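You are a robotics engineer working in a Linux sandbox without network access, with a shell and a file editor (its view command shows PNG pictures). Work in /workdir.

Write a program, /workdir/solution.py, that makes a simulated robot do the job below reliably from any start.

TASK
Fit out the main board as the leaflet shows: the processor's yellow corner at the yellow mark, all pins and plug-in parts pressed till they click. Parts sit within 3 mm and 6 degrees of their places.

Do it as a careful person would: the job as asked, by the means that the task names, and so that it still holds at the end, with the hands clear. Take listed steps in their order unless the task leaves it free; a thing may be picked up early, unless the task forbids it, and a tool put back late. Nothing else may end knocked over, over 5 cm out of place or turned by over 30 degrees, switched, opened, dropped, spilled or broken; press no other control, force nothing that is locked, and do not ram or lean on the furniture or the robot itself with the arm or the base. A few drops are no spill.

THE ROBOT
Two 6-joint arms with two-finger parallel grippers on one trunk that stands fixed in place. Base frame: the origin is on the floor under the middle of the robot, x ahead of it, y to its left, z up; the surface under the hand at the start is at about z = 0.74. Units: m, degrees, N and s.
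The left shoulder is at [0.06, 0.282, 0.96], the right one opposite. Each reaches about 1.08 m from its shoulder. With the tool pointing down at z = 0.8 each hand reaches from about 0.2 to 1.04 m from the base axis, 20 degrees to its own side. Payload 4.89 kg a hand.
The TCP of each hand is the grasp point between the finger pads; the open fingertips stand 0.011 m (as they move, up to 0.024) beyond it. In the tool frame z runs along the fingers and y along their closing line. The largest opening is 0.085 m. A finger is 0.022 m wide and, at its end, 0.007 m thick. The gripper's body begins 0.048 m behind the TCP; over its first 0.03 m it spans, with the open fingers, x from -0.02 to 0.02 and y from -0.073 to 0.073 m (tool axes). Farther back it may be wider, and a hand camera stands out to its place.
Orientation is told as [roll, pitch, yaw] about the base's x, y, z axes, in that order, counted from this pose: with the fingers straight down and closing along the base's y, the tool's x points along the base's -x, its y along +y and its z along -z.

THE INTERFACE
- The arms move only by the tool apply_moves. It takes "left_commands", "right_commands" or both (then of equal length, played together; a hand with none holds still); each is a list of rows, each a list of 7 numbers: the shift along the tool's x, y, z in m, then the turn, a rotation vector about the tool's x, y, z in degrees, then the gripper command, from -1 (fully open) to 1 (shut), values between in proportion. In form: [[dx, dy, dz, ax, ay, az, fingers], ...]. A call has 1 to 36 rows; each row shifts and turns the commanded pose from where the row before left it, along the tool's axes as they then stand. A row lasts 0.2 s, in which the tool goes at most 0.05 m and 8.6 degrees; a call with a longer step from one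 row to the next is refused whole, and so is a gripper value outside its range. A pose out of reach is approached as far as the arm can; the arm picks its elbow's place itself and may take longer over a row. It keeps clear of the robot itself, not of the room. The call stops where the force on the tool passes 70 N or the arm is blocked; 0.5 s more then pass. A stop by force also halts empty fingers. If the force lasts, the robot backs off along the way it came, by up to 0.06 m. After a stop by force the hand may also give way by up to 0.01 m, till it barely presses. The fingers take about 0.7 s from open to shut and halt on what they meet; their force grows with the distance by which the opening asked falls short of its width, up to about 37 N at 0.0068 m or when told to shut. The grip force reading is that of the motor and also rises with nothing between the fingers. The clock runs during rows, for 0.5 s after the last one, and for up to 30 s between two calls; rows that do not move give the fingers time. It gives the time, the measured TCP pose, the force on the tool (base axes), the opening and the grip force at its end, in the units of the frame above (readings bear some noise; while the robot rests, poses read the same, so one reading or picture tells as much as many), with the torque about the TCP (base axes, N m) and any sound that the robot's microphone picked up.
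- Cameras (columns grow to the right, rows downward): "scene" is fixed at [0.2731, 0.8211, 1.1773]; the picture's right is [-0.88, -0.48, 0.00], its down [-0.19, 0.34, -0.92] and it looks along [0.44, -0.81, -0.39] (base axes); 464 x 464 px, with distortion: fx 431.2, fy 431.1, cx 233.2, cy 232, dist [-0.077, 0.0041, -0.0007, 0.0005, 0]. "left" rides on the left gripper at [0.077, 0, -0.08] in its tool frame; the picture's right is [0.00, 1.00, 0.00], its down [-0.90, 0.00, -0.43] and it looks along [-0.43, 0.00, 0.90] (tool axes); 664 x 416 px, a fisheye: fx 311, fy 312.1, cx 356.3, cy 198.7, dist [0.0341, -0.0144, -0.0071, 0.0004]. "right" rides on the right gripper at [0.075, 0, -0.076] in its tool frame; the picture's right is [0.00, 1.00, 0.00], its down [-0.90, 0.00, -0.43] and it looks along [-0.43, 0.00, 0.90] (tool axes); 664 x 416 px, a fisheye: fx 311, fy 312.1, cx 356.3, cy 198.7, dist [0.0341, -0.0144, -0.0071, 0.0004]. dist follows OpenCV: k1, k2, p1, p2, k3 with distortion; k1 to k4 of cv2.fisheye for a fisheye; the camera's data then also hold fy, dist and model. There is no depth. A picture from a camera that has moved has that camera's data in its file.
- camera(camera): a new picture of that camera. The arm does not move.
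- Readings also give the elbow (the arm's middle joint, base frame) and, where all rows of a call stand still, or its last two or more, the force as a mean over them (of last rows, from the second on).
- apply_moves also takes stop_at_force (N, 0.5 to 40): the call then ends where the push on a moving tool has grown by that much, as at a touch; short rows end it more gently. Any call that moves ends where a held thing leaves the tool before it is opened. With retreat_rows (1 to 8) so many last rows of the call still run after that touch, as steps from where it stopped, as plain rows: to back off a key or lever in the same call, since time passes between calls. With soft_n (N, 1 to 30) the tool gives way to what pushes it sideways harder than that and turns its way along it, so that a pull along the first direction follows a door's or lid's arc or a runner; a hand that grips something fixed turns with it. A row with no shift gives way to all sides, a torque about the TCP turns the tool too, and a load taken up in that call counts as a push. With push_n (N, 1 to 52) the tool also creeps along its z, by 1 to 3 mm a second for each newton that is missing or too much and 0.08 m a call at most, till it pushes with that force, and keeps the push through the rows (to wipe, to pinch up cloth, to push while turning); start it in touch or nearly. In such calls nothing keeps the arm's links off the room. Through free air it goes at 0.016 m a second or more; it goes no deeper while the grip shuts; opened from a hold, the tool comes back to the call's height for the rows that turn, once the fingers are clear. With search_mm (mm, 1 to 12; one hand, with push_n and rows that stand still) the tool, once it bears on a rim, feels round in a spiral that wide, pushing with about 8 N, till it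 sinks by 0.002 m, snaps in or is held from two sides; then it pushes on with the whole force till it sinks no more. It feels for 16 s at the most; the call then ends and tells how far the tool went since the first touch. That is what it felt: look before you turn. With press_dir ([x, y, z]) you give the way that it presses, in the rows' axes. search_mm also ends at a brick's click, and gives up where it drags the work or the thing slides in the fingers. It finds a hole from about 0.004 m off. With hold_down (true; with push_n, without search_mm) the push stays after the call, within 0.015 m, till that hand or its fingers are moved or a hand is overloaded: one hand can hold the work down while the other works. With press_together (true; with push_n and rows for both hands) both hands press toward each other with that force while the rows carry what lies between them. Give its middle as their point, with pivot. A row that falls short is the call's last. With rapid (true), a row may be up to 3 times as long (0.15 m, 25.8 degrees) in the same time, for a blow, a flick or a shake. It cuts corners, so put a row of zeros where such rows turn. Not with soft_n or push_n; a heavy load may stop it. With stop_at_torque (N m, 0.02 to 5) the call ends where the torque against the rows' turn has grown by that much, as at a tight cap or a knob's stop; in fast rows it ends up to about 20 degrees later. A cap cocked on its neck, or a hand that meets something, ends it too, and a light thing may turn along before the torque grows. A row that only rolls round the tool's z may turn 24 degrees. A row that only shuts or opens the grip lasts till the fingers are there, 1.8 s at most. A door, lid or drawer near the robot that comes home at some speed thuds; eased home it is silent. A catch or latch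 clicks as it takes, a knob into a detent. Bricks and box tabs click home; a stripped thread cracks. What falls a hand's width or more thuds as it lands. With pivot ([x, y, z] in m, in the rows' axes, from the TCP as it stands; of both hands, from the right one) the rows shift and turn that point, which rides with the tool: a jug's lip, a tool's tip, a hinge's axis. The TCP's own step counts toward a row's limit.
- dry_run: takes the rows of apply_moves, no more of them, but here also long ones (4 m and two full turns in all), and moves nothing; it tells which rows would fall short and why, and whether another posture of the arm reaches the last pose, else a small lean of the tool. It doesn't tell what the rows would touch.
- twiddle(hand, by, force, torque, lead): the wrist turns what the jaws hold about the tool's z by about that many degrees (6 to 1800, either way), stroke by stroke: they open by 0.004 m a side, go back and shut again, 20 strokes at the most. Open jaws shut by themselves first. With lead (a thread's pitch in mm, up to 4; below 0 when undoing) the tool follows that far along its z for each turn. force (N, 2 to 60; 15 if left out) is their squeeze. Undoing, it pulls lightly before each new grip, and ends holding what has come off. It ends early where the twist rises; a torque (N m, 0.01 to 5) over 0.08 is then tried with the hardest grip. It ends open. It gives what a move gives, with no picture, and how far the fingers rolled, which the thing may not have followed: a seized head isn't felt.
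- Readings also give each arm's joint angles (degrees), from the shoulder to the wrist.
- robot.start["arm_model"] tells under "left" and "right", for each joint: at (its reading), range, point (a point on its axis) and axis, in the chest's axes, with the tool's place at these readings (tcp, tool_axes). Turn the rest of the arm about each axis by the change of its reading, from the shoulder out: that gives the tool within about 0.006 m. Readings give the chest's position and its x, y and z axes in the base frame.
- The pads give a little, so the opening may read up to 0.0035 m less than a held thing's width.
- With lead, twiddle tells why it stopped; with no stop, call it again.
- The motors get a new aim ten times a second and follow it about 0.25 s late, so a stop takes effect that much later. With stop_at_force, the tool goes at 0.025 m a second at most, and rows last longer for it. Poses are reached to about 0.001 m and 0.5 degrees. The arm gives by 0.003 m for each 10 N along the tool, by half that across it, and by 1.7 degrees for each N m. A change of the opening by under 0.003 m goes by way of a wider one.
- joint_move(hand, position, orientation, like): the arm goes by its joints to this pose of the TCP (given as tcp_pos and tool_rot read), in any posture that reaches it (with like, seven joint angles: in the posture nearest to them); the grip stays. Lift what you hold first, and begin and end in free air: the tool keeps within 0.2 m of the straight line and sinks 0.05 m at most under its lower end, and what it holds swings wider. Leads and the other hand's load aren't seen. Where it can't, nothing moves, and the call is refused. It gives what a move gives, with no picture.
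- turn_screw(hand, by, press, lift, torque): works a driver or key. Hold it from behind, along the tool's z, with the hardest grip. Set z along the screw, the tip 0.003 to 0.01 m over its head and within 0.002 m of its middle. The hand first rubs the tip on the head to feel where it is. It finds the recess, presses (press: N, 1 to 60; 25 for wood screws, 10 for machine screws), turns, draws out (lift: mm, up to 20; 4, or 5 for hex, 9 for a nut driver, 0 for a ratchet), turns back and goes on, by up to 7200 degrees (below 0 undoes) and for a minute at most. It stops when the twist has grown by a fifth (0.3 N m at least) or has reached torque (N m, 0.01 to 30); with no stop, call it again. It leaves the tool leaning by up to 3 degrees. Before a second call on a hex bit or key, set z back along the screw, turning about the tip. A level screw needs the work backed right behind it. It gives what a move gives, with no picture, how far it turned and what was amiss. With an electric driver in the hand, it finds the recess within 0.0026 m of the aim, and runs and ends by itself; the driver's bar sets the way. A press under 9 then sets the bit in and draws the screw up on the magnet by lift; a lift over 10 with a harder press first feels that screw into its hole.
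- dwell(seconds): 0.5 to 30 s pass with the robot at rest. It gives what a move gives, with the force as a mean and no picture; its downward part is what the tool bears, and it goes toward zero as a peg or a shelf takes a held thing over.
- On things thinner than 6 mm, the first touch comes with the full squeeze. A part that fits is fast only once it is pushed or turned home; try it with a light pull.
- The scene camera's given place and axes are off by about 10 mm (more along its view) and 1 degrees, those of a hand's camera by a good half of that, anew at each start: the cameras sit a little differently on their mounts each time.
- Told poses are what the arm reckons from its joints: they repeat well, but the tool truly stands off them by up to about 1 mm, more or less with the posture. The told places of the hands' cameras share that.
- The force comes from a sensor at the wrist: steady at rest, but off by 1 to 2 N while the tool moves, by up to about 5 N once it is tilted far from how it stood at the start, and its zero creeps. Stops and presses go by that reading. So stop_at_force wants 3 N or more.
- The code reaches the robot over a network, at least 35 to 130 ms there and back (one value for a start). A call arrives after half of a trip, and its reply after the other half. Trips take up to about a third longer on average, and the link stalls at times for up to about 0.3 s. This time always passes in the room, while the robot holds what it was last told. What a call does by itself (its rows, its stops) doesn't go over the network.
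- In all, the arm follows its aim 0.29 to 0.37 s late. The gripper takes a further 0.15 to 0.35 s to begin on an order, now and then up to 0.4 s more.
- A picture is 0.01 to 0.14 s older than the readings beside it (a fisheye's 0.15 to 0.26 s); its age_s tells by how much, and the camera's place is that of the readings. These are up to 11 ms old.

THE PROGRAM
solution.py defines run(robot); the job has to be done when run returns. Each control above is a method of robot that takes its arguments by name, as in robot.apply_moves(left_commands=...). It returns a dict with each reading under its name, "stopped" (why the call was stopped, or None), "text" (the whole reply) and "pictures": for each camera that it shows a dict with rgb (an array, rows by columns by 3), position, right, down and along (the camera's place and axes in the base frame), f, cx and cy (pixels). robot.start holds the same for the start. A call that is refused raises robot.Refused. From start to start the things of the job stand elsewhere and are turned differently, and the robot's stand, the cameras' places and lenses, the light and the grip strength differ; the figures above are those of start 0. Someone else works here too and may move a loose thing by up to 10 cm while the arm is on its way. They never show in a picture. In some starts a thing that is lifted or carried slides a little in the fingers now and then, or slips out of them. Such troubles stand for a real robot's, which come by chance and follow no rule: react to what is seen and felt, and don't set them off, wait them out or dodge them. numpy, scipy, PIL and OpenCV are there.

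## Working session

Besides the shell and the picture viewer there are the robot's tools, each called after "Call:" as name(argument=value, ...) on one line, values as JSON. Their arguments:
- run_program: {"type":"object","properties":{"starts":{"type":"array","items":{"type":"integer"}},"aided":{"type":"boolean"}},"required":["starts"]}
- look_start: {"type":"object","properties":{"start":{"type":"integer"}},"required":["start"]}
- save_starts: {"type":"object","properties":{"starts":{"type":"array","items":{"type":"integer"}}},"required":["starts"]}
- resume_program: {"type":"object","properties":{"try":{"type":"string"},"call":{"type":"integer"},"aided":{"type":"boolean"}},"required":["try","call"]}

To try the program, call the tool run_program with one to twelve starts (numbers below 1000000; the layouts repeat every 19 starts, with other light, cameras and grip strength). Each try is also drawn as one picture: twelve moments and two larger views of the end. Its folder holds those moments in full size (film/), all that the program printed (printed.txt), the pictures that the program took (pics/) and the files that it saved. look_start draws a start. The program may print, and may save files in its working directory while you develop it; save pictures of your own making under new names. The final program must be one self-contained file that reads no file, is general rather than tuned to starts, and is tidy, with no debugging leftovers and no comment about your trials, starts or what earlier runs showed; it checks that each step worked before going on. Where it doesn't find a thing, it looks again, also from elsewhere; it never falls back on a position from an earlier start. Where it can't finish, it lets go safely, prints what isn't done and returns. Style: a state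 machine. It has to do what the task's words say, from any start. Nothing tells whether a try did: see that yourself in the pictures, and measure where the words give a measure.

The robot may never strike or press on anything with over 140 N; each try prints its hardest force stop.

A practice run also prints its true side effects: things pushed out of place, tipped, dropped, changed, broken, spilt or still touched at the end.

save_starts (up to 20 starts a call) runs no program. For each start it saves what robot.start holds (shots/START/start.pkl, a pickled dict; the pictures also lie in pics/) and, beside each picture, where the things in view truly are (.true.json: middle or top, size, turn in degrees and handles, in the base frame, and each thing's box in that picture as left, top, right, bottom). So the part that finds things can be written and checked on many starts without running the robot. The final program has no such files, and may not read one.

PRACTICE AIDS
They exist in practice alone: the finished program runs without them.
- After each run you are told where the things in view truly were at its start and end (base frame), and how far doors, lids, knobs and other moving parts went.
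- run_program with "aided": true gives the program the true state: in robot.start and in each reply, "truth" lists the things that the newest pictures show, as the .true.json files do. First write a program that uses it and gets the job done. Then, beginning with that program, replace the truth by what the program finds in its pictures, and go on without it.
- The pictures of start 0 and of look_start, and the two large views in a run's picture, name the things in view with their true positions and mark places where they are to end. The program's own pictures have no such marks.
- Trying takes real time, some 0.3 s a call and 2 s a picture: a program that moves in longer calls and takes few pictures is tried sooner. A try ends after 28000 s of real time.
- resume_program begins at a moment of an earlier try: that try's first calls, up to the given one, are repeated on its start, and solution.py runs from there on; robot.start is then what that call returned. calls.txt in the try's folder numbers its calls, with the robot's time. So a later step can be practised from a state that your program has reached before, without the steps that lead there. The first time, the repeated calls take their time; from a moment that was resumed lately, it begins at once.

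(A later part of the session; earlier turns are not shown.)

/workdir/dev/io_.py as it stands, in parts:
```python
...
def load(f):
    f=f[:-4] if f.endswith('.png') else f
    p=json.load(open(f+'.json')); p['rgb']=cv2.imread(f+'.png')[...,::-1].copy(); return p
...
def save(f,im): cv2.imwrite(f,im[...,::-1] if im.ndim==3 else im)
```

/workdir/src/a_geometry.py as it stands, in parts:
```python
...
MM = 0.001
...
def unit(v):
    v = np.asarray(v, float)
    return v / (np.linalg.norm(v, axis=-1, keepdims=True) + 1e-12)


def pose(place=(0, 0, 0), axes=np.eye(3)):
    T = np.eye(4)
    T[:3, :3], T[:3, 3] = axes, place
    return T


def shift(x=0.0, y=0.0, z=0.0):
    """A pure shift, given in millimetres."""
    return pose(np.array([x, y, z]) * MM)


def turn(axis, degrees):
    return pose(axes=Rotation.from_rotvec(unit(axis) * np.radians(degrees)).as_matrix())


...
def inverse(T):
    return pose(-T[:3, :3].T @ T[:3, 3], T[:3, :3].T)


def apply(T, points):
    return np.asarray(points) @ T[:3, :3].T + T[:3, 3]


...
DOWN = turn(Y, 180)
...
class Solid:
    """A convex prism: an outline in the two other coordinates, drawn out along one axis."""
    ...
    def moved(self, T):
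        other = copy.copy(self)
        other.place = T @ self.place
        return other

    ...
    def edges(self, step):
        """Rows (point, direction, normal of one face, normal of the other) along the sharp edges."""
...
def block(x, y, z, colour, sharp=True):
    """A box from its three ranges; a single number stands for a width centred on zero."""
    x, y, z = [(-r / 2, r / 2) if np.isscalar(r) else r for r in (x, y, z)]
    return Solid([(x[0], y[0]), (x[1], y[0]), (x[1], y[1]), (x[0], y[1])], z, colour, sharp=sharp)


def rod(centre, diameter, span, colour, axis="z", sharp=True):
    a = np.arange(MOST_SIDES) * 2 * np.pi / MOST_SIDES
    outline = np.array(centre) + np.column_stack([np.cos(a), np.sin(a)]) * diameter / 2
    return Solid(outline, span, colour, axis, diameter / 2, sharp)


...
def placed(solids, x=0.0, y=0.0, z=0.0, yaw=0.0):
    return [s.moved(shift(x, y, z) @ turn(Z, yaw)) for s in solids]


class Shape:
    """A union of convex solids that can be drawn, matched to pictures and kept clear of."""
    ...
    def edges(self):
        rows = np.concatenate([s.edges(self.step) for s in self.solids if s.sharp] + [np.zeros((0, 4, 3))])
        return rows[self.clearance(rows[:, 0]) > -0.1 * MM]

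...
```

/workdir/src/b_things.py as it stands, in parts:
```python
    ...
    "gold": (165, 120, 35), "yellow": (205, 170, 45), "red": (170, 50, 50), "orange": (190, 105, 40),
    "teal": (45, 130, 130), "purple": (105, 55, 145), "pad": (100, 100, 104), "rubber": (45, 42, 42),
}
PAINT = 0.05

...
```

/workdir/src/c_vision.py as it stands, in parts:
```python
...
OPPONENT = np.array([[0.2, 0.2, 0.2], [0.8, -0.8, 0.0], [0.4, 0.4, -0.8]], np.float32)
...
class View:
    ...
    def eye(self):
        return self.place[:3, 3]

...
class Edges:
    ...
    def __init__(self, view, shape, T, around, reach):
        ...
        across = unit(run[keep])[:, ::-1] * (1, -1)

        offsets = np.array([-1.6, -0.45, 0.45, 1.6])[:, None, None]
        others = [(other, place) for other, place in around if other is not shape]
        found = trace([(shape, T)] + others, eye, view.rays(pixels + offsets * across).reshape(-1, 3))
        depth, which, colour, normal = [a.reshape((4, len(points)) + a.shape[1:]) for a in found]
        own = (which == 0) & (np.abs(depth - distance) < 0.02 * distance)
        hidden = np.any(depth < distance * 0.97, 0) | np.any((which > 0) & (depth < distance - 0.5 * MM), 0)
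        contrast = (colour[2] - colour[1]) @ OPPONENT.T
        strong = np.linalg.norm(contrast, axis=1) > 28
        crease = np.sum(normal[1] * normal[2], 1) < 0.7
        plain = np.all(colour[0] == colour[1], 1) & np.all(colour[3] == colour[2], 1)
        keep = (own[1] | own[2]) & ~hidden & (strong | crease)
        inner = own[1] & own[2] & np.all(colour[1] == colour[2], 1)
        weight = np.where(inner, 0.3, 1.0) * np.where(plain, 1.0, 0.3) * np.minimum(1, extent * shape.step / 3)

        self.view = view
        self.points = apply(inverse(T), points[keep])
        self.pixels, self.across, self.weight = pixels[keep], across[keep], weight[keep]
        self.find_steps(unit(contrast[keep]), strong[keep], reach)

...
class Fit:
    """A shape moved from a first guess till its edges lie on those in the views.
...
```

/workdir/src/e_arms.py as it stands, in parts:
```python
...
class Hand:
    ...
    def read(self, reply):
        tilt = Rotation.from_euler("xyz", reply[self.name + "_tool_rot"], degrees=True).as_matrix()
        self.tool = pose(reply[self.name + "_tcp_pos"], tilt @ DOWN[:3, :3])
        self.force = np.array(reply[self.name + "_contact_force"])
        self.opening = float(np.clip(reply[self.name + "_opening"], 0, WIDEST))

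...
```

View /workdir/v/m.png

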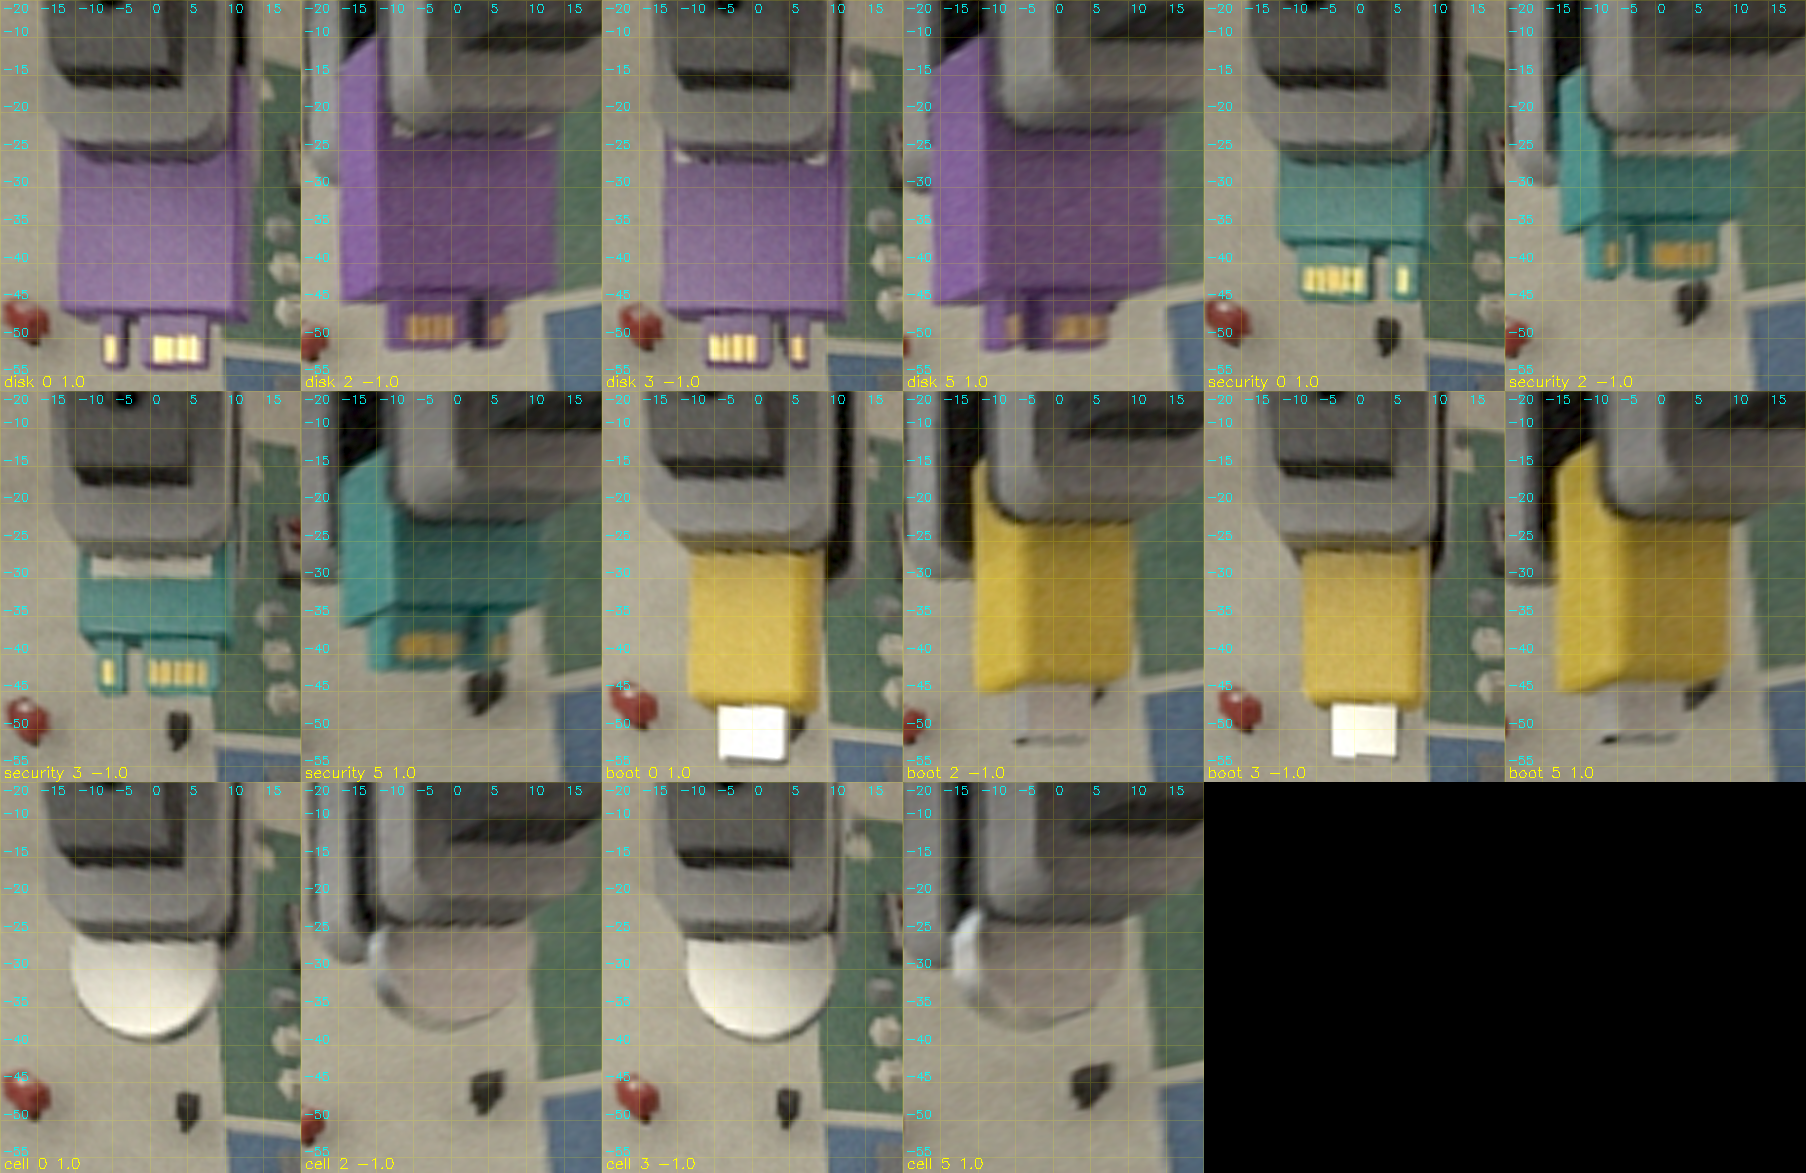

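View /workdir/v/m2.png

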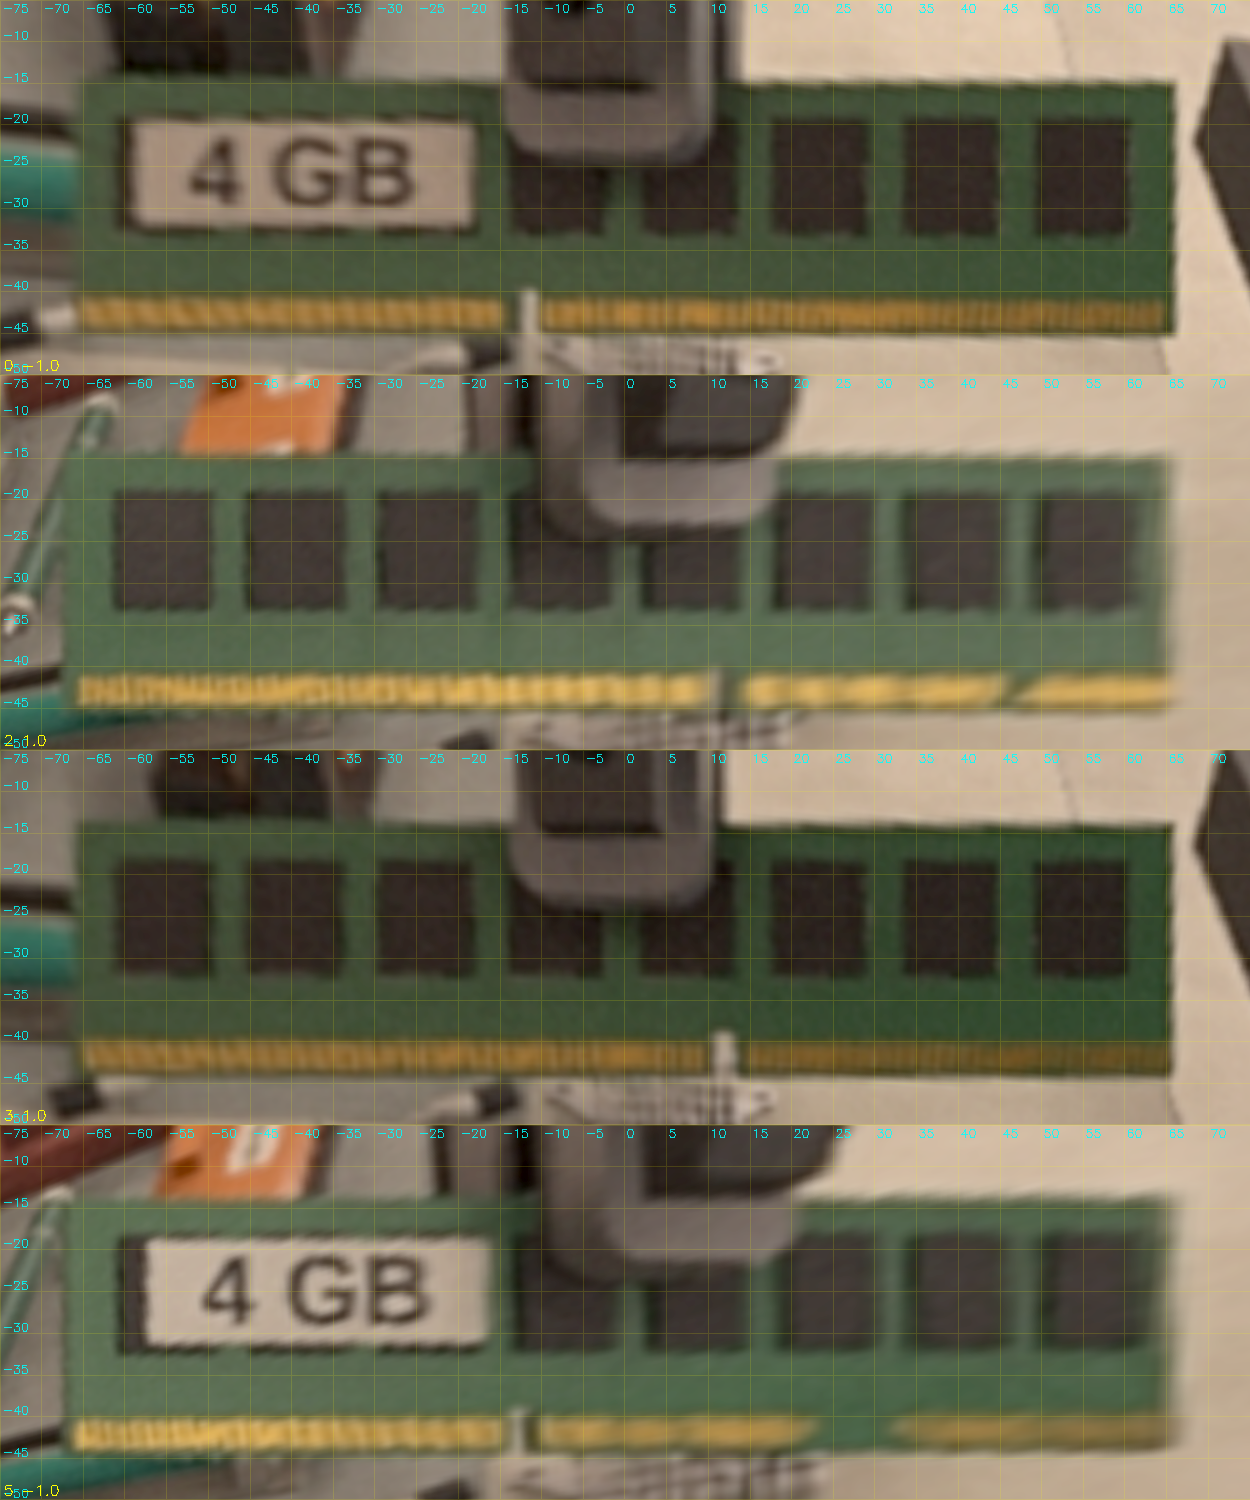

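```bash
cd /workdir && cat > /tmp/a.py <<'E'
exec(open('/workdir/dev/lib.py').read())
V=shown(18); V1=shown(1)
ims=[]
ims.append(rectv(V[1],pose((.675,-.131,.7617)),(-30,30),(-30,30),0.15,5))
ims.append(draw(V[1],[],np.array((.675,-.131,.757)),0.035,400))
ims.append(draw(V[2],[],np.array((.675,-.131,.757)),0.035,400))
ims.append(rectv(V[12],pose((.749,-.223,.778)),(-60,60),(-60,60),0.3,10))
for k,c in ((45,(.459,.023,.752)),(56,(.788,.223,.752))): ims.append(draw(V[k],[],np.array(c),0.022,400))
ims.append(rectv(V[34],pose((.428,.139,.76)),(-30,30),(-30,30),0.15,5))
ims.append(rectv(V[67],pose((.82,.33,.762)),(-30,30),(-30,30),0.15,5))
pre=[v for v in V1 if 'pre' in v.tag]
ims.append(draw(pre[1],[],np.array((.618,-.126,.76)),0.04,400))
ims.append(draw(pre[3],[],np.array((.586,.316,.76)),0.04,400))
ims.append(draw(pre[7],[],np.array((.586,.216,.76)),0.04,400))
ims.append(draw(pre[9],[],np.array((.541,.216,.755)),0.03,400))
save('m.png',tile(ims,4))
E
python3 /tmp/a.py
```

```text
(no output)
```

View /workdir/v/m.png

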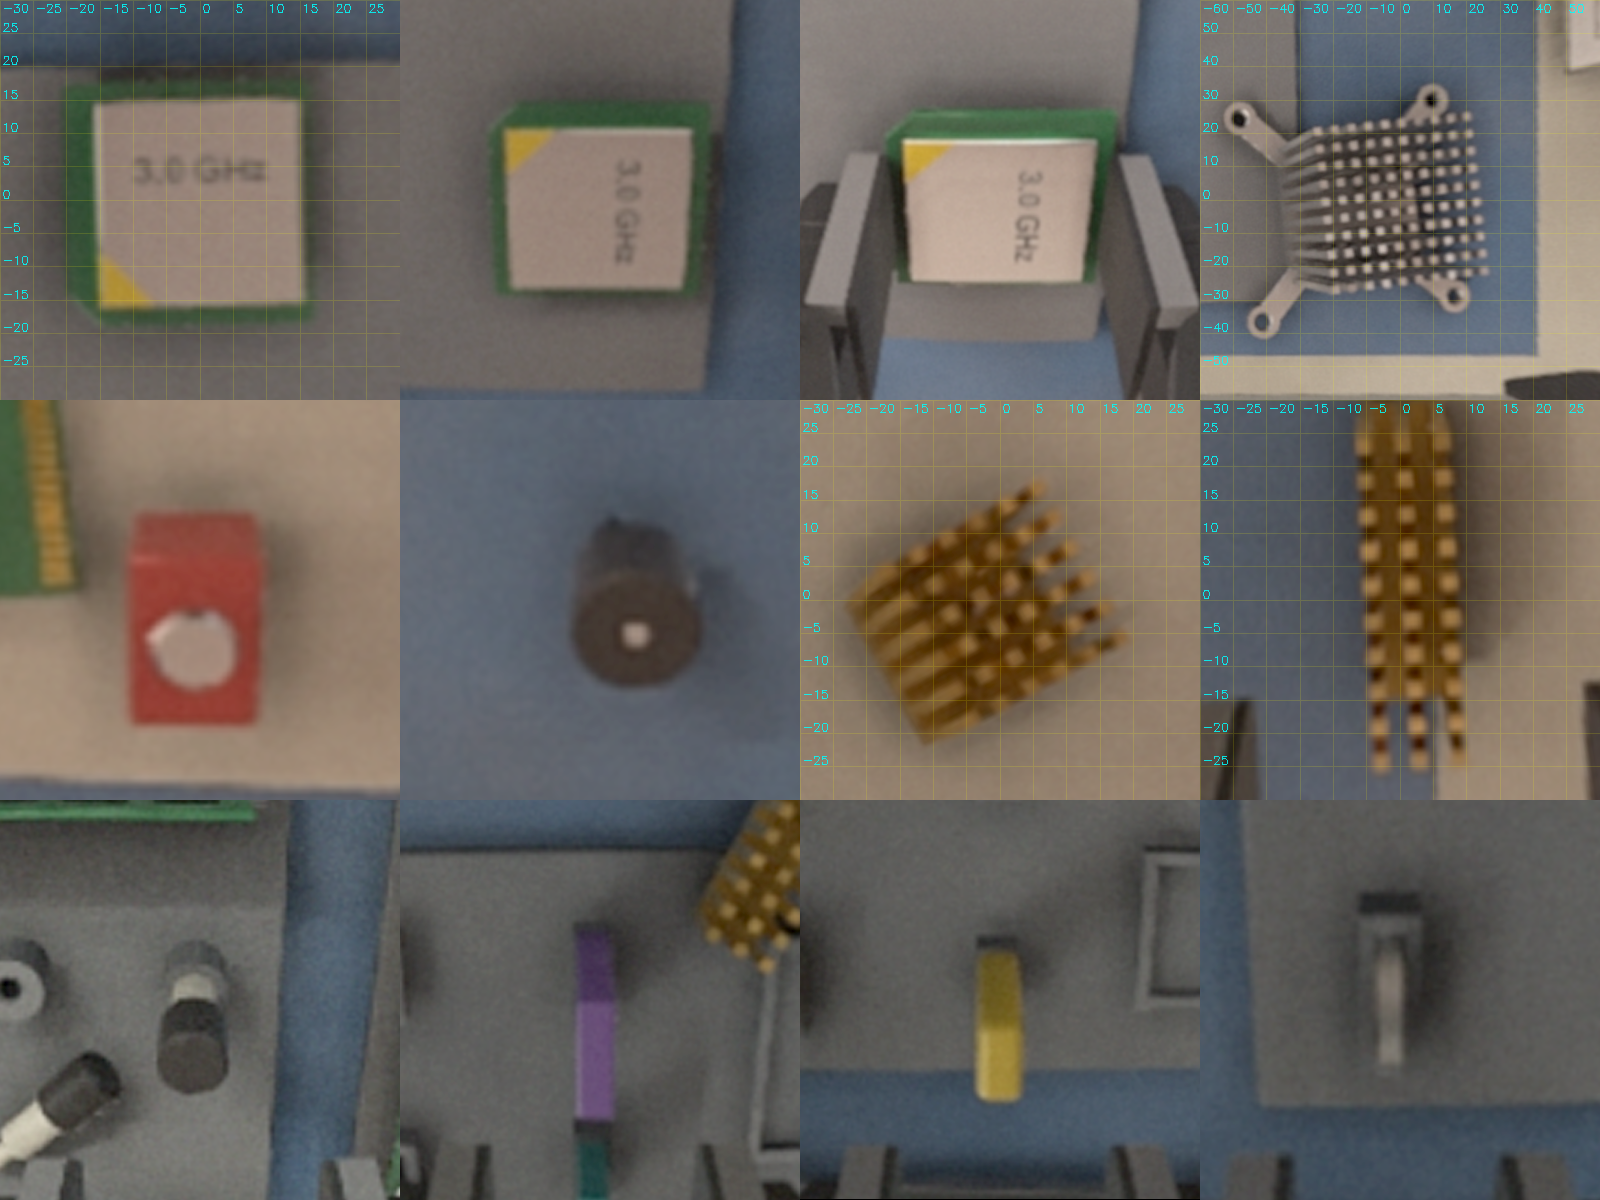

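```bash
cd /workdir && python3 - <<'E'
s=open('src/b_things.py').read()
s=s.replace('''"rubber": (45, 42, 42),
''','''"rubber": (45, 42, 42),
    "pink": (175, 90, 120), "lime": (85, 130, 50), "sky": (60, 115, 155),
''')
s+='''

def finned(length, width, base, top, counts, thickness, colour):
    """A plate with a grid of square fins that stand flush with its edges."""
    xs, ys = [np.linspace(-(size - thickness) / 2, (size - thickness) / 2, n) for size, n in zip((length, width), counts)]
    fin = block(thickness, thickness, (base, top), colour)
    return [block(length, width, (0, base), colour)] + [fin.moved(shift(x, y)) for x in xs for y in ys]


def processor_shape():
    sheet = [(-18.75, -14), (-14, -18.75), (18.75, -18.75), (18.75, 18.75), (-18.75, 18.75)]
    return Shape([Solid(sheet, (0, 1.5), "green"), block(30.6, 30.6, (1.5, 4.7), "silver"),
                  Solid([(-15.3, -15.3), (-7, -15.3), (-15.3, -7)], (4.7, 4.7 + PAINT), "yellow")])


def cooler_shape():
    leg = [block((30, 49), 7.5, (0, 4), "silver"), rod((53.03, 0), 12, (0, 4), "silver"),
           rod((53.03, 0), 5.5, (4, 4 + PAINT), "dark")]
    return Shape(finned(50, 50, 4, 34, (9, 9), 2.4, "silver") + [s for k in range(4) for s in placed(leg, yaw=45 + 90 * k)])


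def pin_shape():
    return Shape([rod((0, 0), 2.6, (0, 1.5), "white", sharp=False), rod((0, 0), 4.2, (1.5, 13), "white"),
                  rod((0, 0), 9, (13, 26), "white"), rod((0, 0), 13, (26, 42), "black")], 1.5)


def module_shape(colour, width, height, tab, notch, label):
    return Shape([block(width, 6.4, (7, height), colour), block((-tab / 2, notch - 1), 2.4, (0, 7), colour),
                  block((notch + 1, tab / 2), 2.4, (0, 7), colour),
                  block(width - 4, (-3.2 - PAINT, -3.2), label, "white")], 1.5)


def memory_shape():
    solids = [block(133, 1.3, (5.3, 31), "green"), block((-66.5, -13), 1.3, (0, 5.3), "green"),
              block((-11, 66.5), 1.3, (0, 5.3), "green")]
    solids += [block(x, 1.3 + 2 * PAINT, (0.7, 4.3), "gold") for x in ((-66, -15), (-10, 66))]
    solids += [block(11, 3.6, (12.3, 26.7), "black").moved(shift(15.8 * (k - 3.5))) for k in range(8)]
    return Shape(solids + [block((-58.5, -17.5), (-1.8 - PAINT, -1.8), (13, 26), "white")], 3.0)


def card_shape(colour, first, last, tab, notch, shoulder, jacks):
    solids = [block(1.6, (first, last), (shoulder, 56), colour), block(1.6, (-tab / 2, notch - 1), (0, shoulder), colour),
              block(1.6, (notch + 1, tab / 2), (0, shoulder), colour),
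              block((-2, 16), (last, last + 1), (10, 64), "silver")]
    solids += [block(1.6 + 2 * PAINT, y, (0.8, 4.5), "gold") for y in ((1 - tab / 2, notch - 2), (notch + 2, tab / 2 - 1))]
    chips = [((11, 25), (28, 43)), ((31, 37), (33, 42)), ((30, 39), (20, 25))]
    solids += [block((0.8, 2.3), np.add(y, first), z, "black") for y, z in chips]
    solids += [rod((first + 9 + 8.3 * k, 17), 4.5, (0.8, 7), "silver", "x") for k in range(3)]
    return Shape(solids + [block((0.8, top), (last - depth, last), z, shade) for top, depth, z, shade in jacks], 3.0)


SHAPES = {
    "processor": processor_shape(),
    "cooler": cooler_shape(),
    "push pin": pin_shape(),
    "narrow heat sink": Shape(finned(14, 50, 5, 22, (3, 10), 2.4, "gold")),
    "square heat sink": Shape(finned(28, 28, 5, 20, (6, 6), 2.4, "gold")),
    "switch": Shape([block(12.5, 5, (0, 8), "black"), block(19, 14, (8, 21), "red"), rod((0, 0), 9, (21, 23), "silver")], 1.5),
    "buzzer": Shape([block(10, 4, (0, 8), "black"), rod((0, 0), 13.5, (8, 21), "black"),
                     rod((0, 0), 3, (21, 21 + PAINT), "silver")], 1.5),
    "coin cell": Shape([rod((0, 10), 20, (-1.6, 1.6), "silver", "y")], 1.5),
    "disk module": module_shape("purple", 24, 40, 14, 3, (20, 34)),
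    "boot stick": Shape([block(8.6, 2.6, (0, 7), "silver"), block(16, 8, (7, 40), "yellow")], 1.5),
    "security module": module_shape("teal", 20, 28, 15.5, -3, (15.5, 24)),
    "memory card": memory_shape(),
    "sound card": card_shape("red", -41, 57, 80, 24, 9, [(13, 16, (13 + 13 * k, 24.5 + 13 * k), shade)
                                                         for k, shade in enumerate(("pink", "lime", "sky"))]),
    "network card": card_shape("blue", -45, 29, 20, 4.5, 9, [(14, 17, (14, 33), "silver")]),
}
'''
open('src/b_things.py','w').write(s)
E
cat > dev/fitparts.py <<'E'
exec(open('/workdir/dev/lib.py').read())
def inhand(z,yaw=0,x=0): return shift(x,0,z)@DOWN@turn(Z,yaw)
def card(b,ey,ez,first,zb):
    ey=unit(ey); ez=unit(ez-ey*(ey@ez)); return pose(np.array(b)*MM,np.column_stack([np.cross(ey,ez),ey,ez]))@shift(-0.8,-first,-zb)
G={'processor':(18,'cpu',inhand(19,0)),'cooler':(18,'cooler',inhand(38,0)),'push pin':(1,'pin',inhand(55)),
 'narrow heat sink':(18,'narrow',inhand(34,90)),'square heat sink':(18,'square',inhand(31)),'switch':(18,'switch',inhand(37)),
 'buzzer':(18,'buzzer',inhand(36,45)),'coin cell':(1,'cell',inhand(38)),'disk module':(1,'disk',inhand(52,0)),'boot stick':(1,'boot',inhand(52)),
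 'security module':(1,'security',inhand(43,0)),'memory card':(18,'memory',inhand(44,180)),
 'sound card':(4,'sound',card((53,28,21),np.array([-.99,0,-.16]),-Y,-41,0)),'network card':(5,'network',card((38.8,18.5,21.4),np.array([-.98,0,-.2]),-Y,-45,9))}
f='/tmp/showviews.pkl'
S={}
def getviews(name):
    s,tag,_=G[name]; return showviews(s,tag)
class Moved:
    pass
def held(name,vs,g,slack=(3,1,3,3,3,3),reaches=(8,5,3,2)):
    W=[]
    for v in vs:
        w=copy.copy(v); H=v.others[0][1]; w.tool=inverse(H)@v.tool; w.others=[(v.others[0][0],np.eye(4))]; W.append(w)
    return Fit(SHAPES[name],g,W,slack,reaches=reaches),W
P=pickle.load(open('/tmp/inhand.pkl','rb')) if os.path.exists('/tmp/inhand.pkl') else {}
ims=[]
for name in (sys.argv[1].split(',') if len(sys.argv)>1 else G):
    vs=getviews(name); sh=SHAPES[name]
    if name in P: fit,W=held(name,vs,P[name],(1,1,1,1,1,3),(3,2))
    else:
        yaws={'processor':(0,90,180,270),'buzzer':(0,45,90,135)}.get(name,(0,180) if name in('disk module','security module','memory card') else (0,))
        fit,W=max((held(name,vs,shift(z=dz)@G[name][2]@turn(Z,y),(3,1,3,3,3,15 if name=='buzzer' else 3)) for y in yaws for dz in (-3,0,3)),key=lambda r:r[0].score)
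    P[name]=fit.pose; print('==',name,'%.2f'%fit.score,show6(fit.pose@inverse(DOWN)))
    obs=[(w,Fit(sh,fit.pose,[w],(.3,.3,.3,.3,.3,.3),reaches=(2,)).pose,[]) for w in W]
    only=None
    if 'heat' in name: only=[0,1,len(sh.solids)-1]
    if name=='cooler': only=[0,1,81,82,83,85,86]
    if len(sys.argv)>2: facefit(sh,obs,only=only)
    ims+=[draw(w,[(sh,T)],apply(T,sh.middle),sh.radius*1.1,300) for w,T,_ in obs]
pickle.dump(P,open('/tmp/inhand.pkl','wb'))
save('m.png',tile(ims,6))
E
time python3 dev/fitparts.py "processor,cooler,push pin,narrow heat sink,square heat sink" f
```

```text
== processor 0.58 [-0.05 -0.08 21.41  0.41 -0.04  0.01]
0 green z[-0.09 1.7?] x[-18.5? 18.5?]c0.00 w37.02 y[-18.8? 18.7?]c-0.03 w37.49 /[-0.1?] m0.57
1 silver z[(1.5) 4.0?] x[(-14.5) (14.8)]c0.12 w29.32 y[(-15.5) (15.8)]c0.14 w31.27 m0.40
2 yellow z[(4.7) (4.7)] x[(-14.9)] y[(-15.2)] /[(0.0)] m0.60
== cooler 0.44 [ 1.35  0.62 40.17 -0.14  4.83 -0.32]
0 silver z[0.4? 4.8?] x[(-25.6) (25.9)]c0.15 w51.50 y[-25.6? (25.2)]c-0.18 w50.80 m0.39
1 silver z[(4.0) (33.7)] x[-25.6? -22.1?]c-23.85 w3.58 y[-24.9? -22.7?]c-23.76 w2.21 m0.47
81 silver z[(4.0) (34.1)] x[23.5? 24.7?]c24.11 w1.24 y[22.9? 24.7?]c23.82 w1.86 m0.44
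82 silver z[0.0? 4.1?] /[(-0.0) (0.0) (0.2) (0.3)] m0.53
83 silver z[0.0? 4.0?] c 52.9? -0.2? d (12.0) m0.45
85 silver z[-0.2? 3.8?] /[(-0.0) (0.0) (0.2) (0.8)] m0.45
86 silver z[0.0? 4.0?] c 52.9? 0.1? d (12.0) m0.37
== push pin 0.20 [-1.18  1.8  55.51 -3.68 -2.77  0.04]
1 white z[(1.5) (12.9)] c 0.2? 0.3? d (4.5) m0.07
2 white z[12.2? 25.7?] c -0.4? -0.5? d 10.3? m0.20
3 black z[27.1? 41.8?] c 0.0? -0.0? d 13.1? m0.36
== narrow heat sink 0.45 [ -1.15   0.14  34.09  -0.15   0.02 -90.21]
0 gold z[-0.07 5.0?] x[-6.9? 6.8?]c-0.06 w13.65 y[-25.0? 25.2?]c0.09 w50.24 m0.41
1 gold z[(5.0) 21.7?] x[-6.8? -4.7?]c-5.75 w2.13 y[-25.2? -22.6?]c-23.93 w2.63 m0.51
30 gold z[(5.0) 21.5?] x[4.9? 7.2?]c6.06 w2.26 y[(23.0) 25.1?]c24.03 w2.08 m0.54
== square heat sink 0.54 [ 0.21  0.04 30.37  0.08 -0.01  0.09]
0 gold z[0.02 5.0?] x[-14.1? 14.0?]c-0.05 w28.12 y[-14.0? 14.1?]c0.01 w28.12 m0.52
1 gold z[(5.0) (19.9)] x[-14.2? (-12.5)]c-13.34 w1.71 y[-14.2? -12.0?]c-13.12 w2.25 m0.59
36 gold z[(5.0) (19.9)] x[(12.8) 13.9?]c13.34 w1.07 y[11.9? 14.1?]c12.98 w2.22 m0.55
real	0m29.371s
user	0m26.341s
sys	0m3.016s
```

View /workdir/v/m.png

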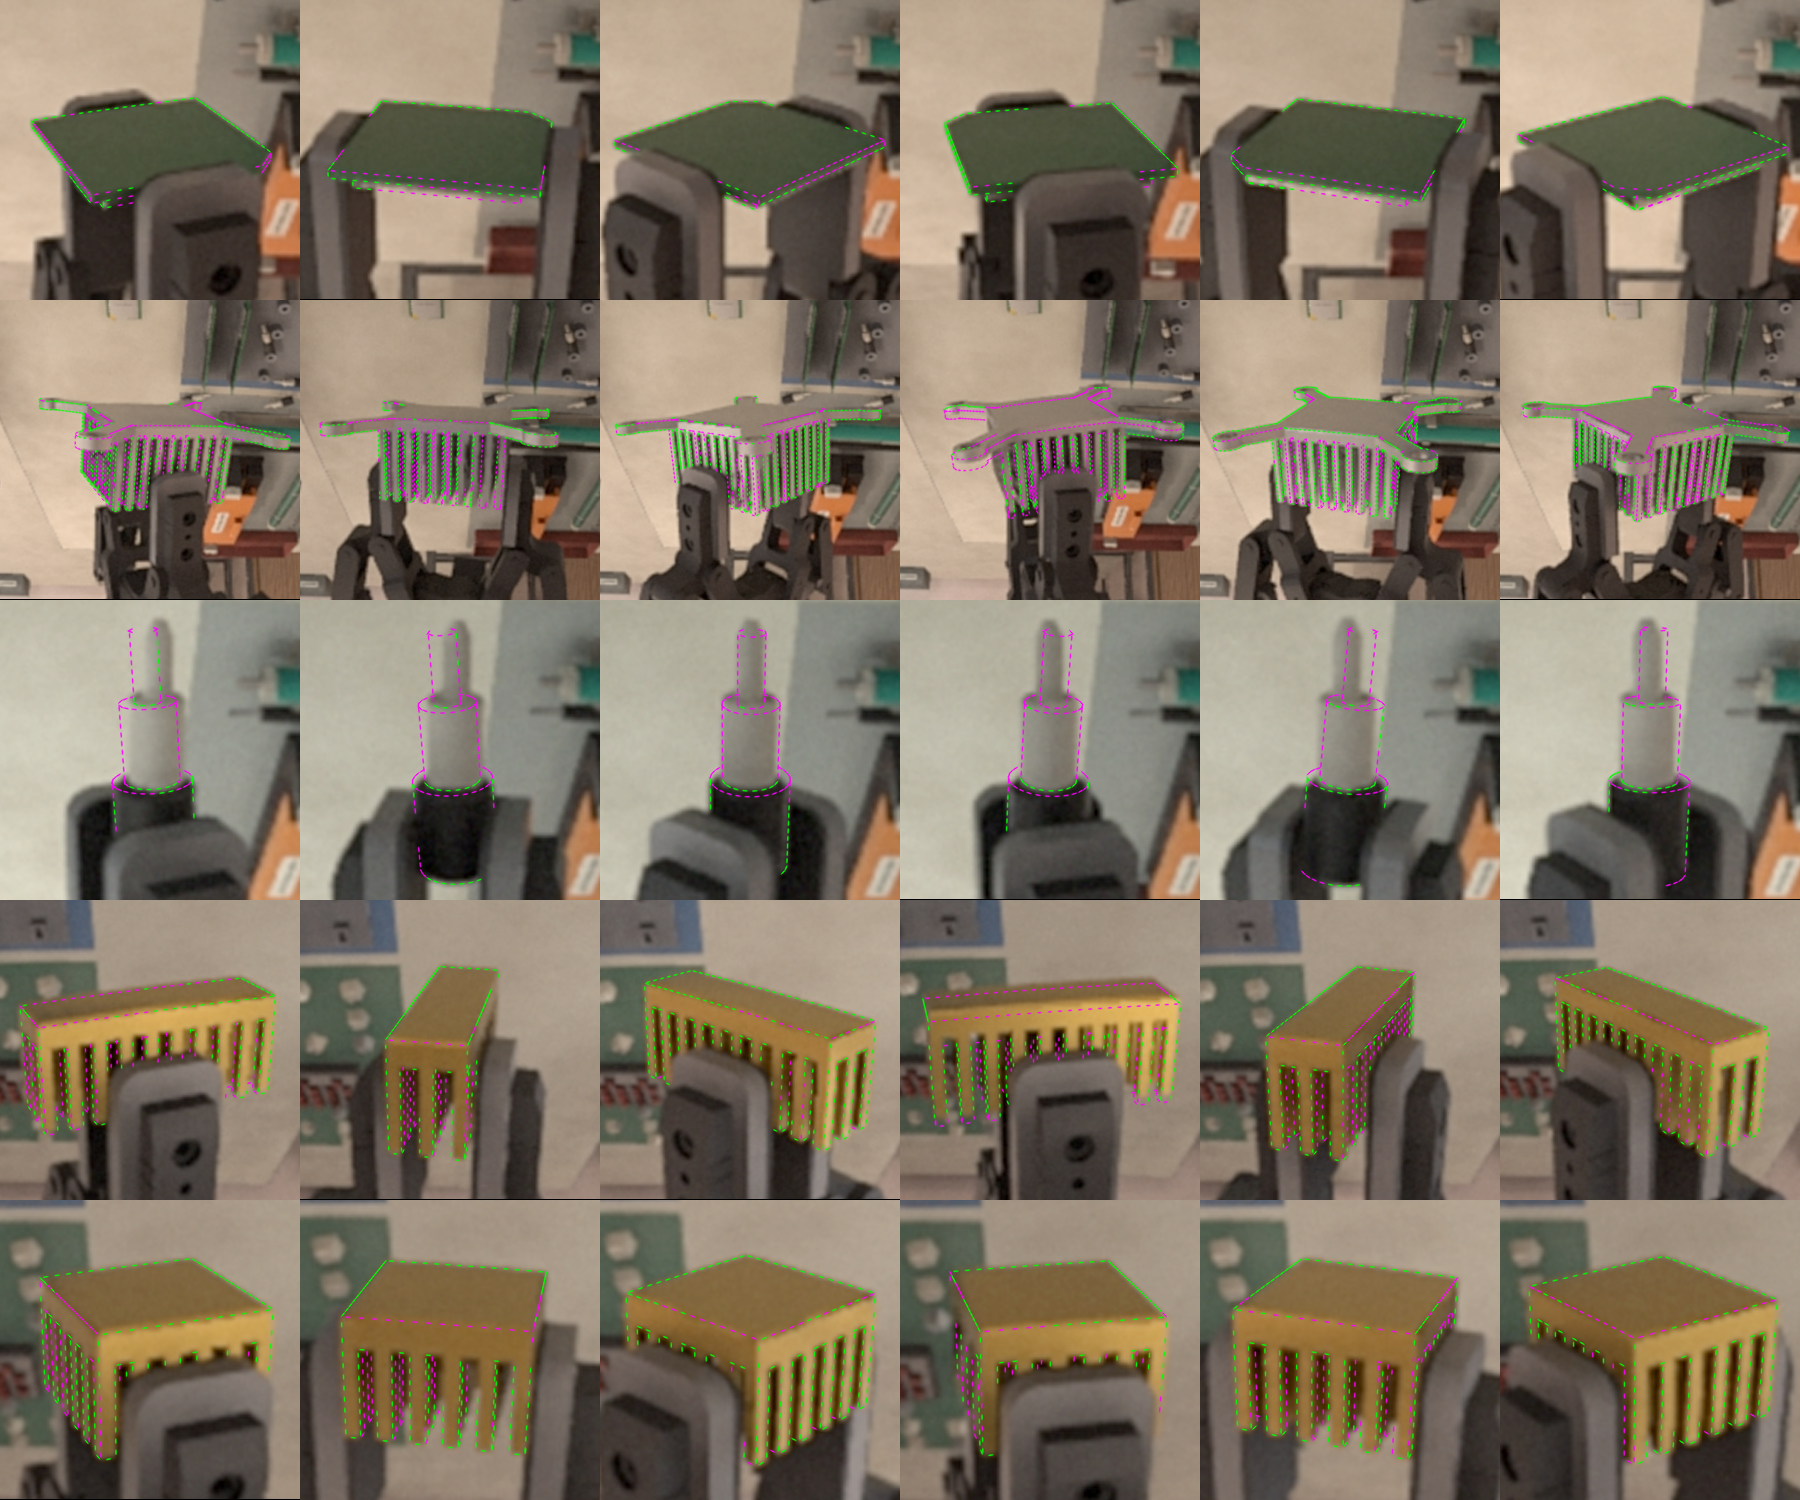

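```bash
cd /workdir && python3 - <<'E'
s=open('src/c_vision.py').read()
s=s.replace('''        contrast = (colour[2] - colour[1]) @ OPPONENT.T
        strong = np.linalg.norm(contrast, axis=1) > 28
        crease = np.sum(normal[1] * normal[2], 1) < 0.7
''','''        contrast = (colour[2] - colour[1]) @ OPPONENT.T
        pale = np.minimum(colour[1], colour[2]).min(1) > 100
        strong = (np.linalg.norm(contrast, axis=1) > 28) & ~pale
        crease = (np.sum(normal[1] * normal[2], 1) < 0.7) | ~(own[1] & own[2])
''')
open('src/c_vision.py','w').write(s)
import pickle
P=pickle.load(open('/tmp/inhand.pkl','rb')); del P['push pin']; pickle.dump(P,open('/tmp/inhand.pkl','wb'))
E
time python3 dev/fitparts.py "push pin,switch,buzzer,coin cell,disk module" f; cp v/m.png v/m2.png;  python3 dev/fitparts.py "boot stick,security module,memory card,sound card,network card" f
```

```text
== push pin 0.48 [ 0.23 -0.3  55.99  0.4  -0.18  0.  ]
1 white z[1.8? 13.3?] c -0.0? -0.0? d 4.2? m0.52
2 white z[12.7? 26.4?] c -0.00 0.01 d 8.7? m0.61
3 black z[27.1? 42.3?] c -0.1? 0.0? d 12.0? m0.37
== switch 0.53 [-0.08  0.15 36.39 -0.74  0.05  1.12]
0 black z[-0.0? 7.8?] x[-6.4? 6.4?]c0.01 w12.83 y[-2.6? 2.6?]c-0.03 w5.22 m0.53
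1 red z[8.0? 21.5?] x[-9.7? 9.7?]c-0.01 w19.43 y[-6.7? 6.8?]c0.05 w13.55 m0.50
== buzzer 0.52 [  1.49  -0.38  35.67   0.29   3.81 -44.11]
0 black z[-0.0? 7.7?] x[-4.9? 4.9?]c0.01 w9.85 y[-1.9? 2.0?]c0.07 w3.91 m0.54
1 black z[8.0? 21.2?] c 0.0? -0.1? d 13.5? m0.39
== coin cell 0.53 [-0.69  0.17 37.12 -0.74  0.    0.52]
0 silver y[-1.5? 1.5?] c 0.1? 9.7? d 19.7? m0.49
== disk module 0.42 [ -0.07   0.04  51.08   0.42  -0.46 179.65]
0 purple z[7.0? 39.8?] x[-11.8? 12.0?]c0.06 w23.78 y[-3.0? 3.1?]c0.05 w6.14 m0.56
1 purple z[0.1? 6.6?] x[-7.0? 2.2?]c-2.40 w9.27 y[-1.3? 1.1?]c-0.08 w2.34 m0.32
2 purple z[-0.0? (6.7)] x[3.7? 6.9?]c5.29 w3.22 y[-1.3? 1.2?]c-0.05 w2.48 m0.36
3 white z[(20.1) (34.0)] x[(-10.9) 11.0?]c0.07 w21.87 y[-3.5? -3.5?]c-3.51 w0.00 m0.09
== boot stick 0.40 [-0.71  0.32 51.7   1.41  0.19 -1.42]
0 silver z[-0.1? 7.7?] x[-4.5? 4.8?]c0.17 w9.28 y[-1.3? 0.8?]c-0.23 w2.06 m0.39
1 yellow z[7.0? 39.6?] x[-7.8? 7.8?]c0.04 w15.59 y[-4.0? 2.7?]c-0.67 w6.71 m0.41
== security module 0.42 [-0.47 -0.   41.51 -0.33 -0.25  0.57]
0 teal z[7.2? 27.9?] x[-10.0? 9.8?]c-0.07 w19.78 y[-3.1? 3.0?]c-0.01 w6.12 m0.51
1 teal z[0.2? (6.8)] x[-8.0? -4.2?]c-6.12 w3.85 y[-1.3? 1.1?]c-0.10 w2.46 m0.37
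2 teal z[0.2? 6.8?] x[-1.8? 8.0?]c3.12 w9.76 y[-1.2? 1.1?]c-0.07 w2.25 m0.40
3 white z[14.5? (24.1)] x[(-8.3) 9.1?]c0.42 w17.45 y[-3.5? -3.5?]c-3.50 w0.01 m0.48
== memory card 0.46 [-0.06  0.11 44.79 -0.6   0.26  0.05]
0 green z[(5.3) 30.9?] x[-66.4? 66.4?]c0.03 w132.80 y[-0.6? 0.9?]c0.16 w1.58 m0.56
1 green z[0.1? (5.3)] x[(-66.7) (-13.2)]c-39.95 w53.57 y[-0.5? (0.6)]c0.07 w1.06 m0.49
2 green z[0.0? (5.3)] x[-11.0? (66.6)]c27.81 w77.60 y[-0.4? -0.3?]c-0.36 w0.14 m0.50
3 gold z[1.3? 4.3?] x[(-65.8) (-15.0)]c-40.40 w50.84 y[(-0.3) 0.4?]c0.07 w0.75 m0.65
4 gold z[1.1? 4.2?] x[(-10.0) (65.6)]c27.79 w75.55 y[-1.2? 0.8?]c-0.21 w2.02 m0.62
5 black z[12.8? 26.1?] x[-60.8? -49.5?]c-55.17 w11.34 y[(-1.6) 1.6?]c0.00 w3.21 m0.44
6 black z[(12.8) 26.1?] x[-45.1? -33.9?]c-39.48 w11.17 y[(-1.9) 1.7?]c-0.12 w3.54 m0.51
7 black z[(12.7) 26.1?] x[-29.4? (-18.0)]c-23.70 w11.45 y[(-1.9) 1.7?]c-0.14 w3.60 m0.48
8 black z[(12.0) (26.3)] x[-13.6? (-2.3)]c-7.94 w11.31 y[(-1.8) (1.7)]c-0.05 w3.58 m0.36
9 black z[(12.0) (26.3)] x[(2.3) (13.5)]c7.90 w11.23 y[(-1.7) (1.7)]c-0.01 w3.38 m0.37
10 black z[(12.0) 26.1?] x[18.0? (29.2)]c23.58 w11.26 y[(-1.5) 1.7?]c0.07 w3.23 m0.48
11 black z[(12.0) 26.2?] x[33.7? 45.1?]c39.40 w11.44 y[-1.5? 1.6?]c0.05 w3.15 m0.49
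12 black z[(12.0) 26.2?] x[49.6? 60.7?]c55.15 w11.11 y[-1.5? 1.7?]c0.10 w3.28 m0.48
13 white z[13.0? 25.2?] x[-58.1? -17.7?]c-37.90 w40.37 y[-1.9? -1.8?]c-1.86 w0.06 m0.62
== sound card 0.45 [ 12.86  27.4   14.06 -73.05  62.96  62.19]
0 red z[9.0? 55.6?] x[-0.9? 0.9?]c0.00 w1.72 y[-41.2? (56.7)]c7.76 w97.90 m0.69
1 red z[0.0? (9.0)] x[-0.8? 0.8?]c-0.01 w1.55 y[-39.5? (23.0)]c-8.23 w62.44 m0.58
2 red z[(0.0) (9.0)] x[(-0.8) 0.8?]c-0.01 w1.63 y[(25.4) (40.3)]c32.86 w14.87 m0.61
3 silver z[11.5? 63.9?] x[-1.9? 15.9?]c7.00 w17.84 y[57.3? 57.9?]c57.60 w0.68 m0.52
4 gold z[0.7? 3.7?] x[(-0.8) 1.1?]c0.10 w1.90 y[(-38.9) (22.1)]c-8.45 w61.00 m0.38
5 gold z[(0.6) (3.7)] x[(-0.8) 1.0?]c0.09 w1.87 y[(26.2) (39.2)]c32.69 w12.98 m0.41
6 black z[29.8? 43.6?] x[1.0? 2.4?]c1.73 w1.39 y[-29.2? -15.5?]c-22.35 w13.75 m0.59
7 black z[(33.9) (42.9)] x[1.2? 2.2?]c1.73 w0.99 y[(-9.4) (-4.1)]c-6.75 w5.31 m0.31
8 black z[(21.4) 26.4?] x[1.1? 2.3?]c1.72 w1.24 y[(-10.0) -1.7?]c-5.87 w8.31 m0.49
9 silver x[0.8? 6.2?] c -33.1? 17.6? d 4.4? m0.33
10 silver x[(0.9) 6.4?] c -24.7? 17.1? d (3.9) m0.20
11 silver x[0.8? 6.6?] c -16.7? 17.7? d (4.3) m0.27
12 pink z[(13.3) 26.3?] x[1.5? 13.0?]c7.26 w11.44 y[40.6? (57.7)]c49.15 w17.05 m0.28
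13 lime z[26.7? 38.6?] x[1.1? 13.0?]c7.05 w11.93 y[40.8? (57.1)]c48.97 w16.30 m0.53
14 sky z[40.3? 50.5?] x[0.9? 13.0?]c6.98 w12.12 y[40.8? (56.6)]c48.72 w15.82 m0.58
== network card 0.45 [ -5.28  27.51  11.77 -74.13  60.49  59.93]
0 blue z[9.1? 55.5?] x[-0.9? 0.9?]c0.03 w1.76 y[-45.2? (28.9)]c-8.15 w74.08 m0.62
1 blue z[(-0.1) (9.0)] x[(-0.7) (1.0)]c0.15 w1.63 y[(-10.0) (3.4)]c-3.32 w13.43 m0.41
2 blue z[(0.2) (9.0)] x[(-1.2) (1.0)]c-0.10 w2.23 y[(5.7) (10.5)]c8.11 w4.87 m0.48
3 silver z[11.5? 63.9?] x[-2.0? 16.0?]c6.98 w18.04 y[29.1? 29.9?]c29.51 w0.79 m0.53
4 gold z[(0.6) (4.1)] x[(-0.7) (1.1)]c0.18 w1.86 y[(-9.0) (2.5)]c-3.28 w11.48 m0.34
5 gold z[(0.7) (4.2)] x[(-0.8) (0.6)]c-0.14 w1.43 y[(6.4) (9.2)]c7.79 w2.84 m0.32
6 black z[29.5? 43.4?] x[0.9? 2.4?]c1.69 w1.52 y[-33.3? -19.5?]c-26.41 w13.77 m0.57
7 black z[(33.7) (42.7)] x[0.9? 2.2?]c1.57 w1.27 y[(-13.5) (-8.4)]c-10.95 w5.10 m0.31
8 black z[(21.0) (26.2)] x[1.1? 2.2?]c1.62 w1.10 y[(-13.9) -5.5?]c-9.69 w8.43 m0.45
9 silver x[0.5? 6.3?] c -36.7? 17.1? d (4.5) m0.26
10 silver x[(0.9) 6.6?] c (-28.5) 17.2? d (4.3) m0.26
11 silver x[(1.1) 6.3?] c -20.7? 17.3? d (4.5) m0.29
12 silver z[(14.7) 34.3?] x[1.3? 13.1?]c7.19 w11.73 y[12.8? (29.0)]c20.87 w16.24 m0.34
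real	0m4.169s
user	0m4.032s
sys	0m0.136s
```

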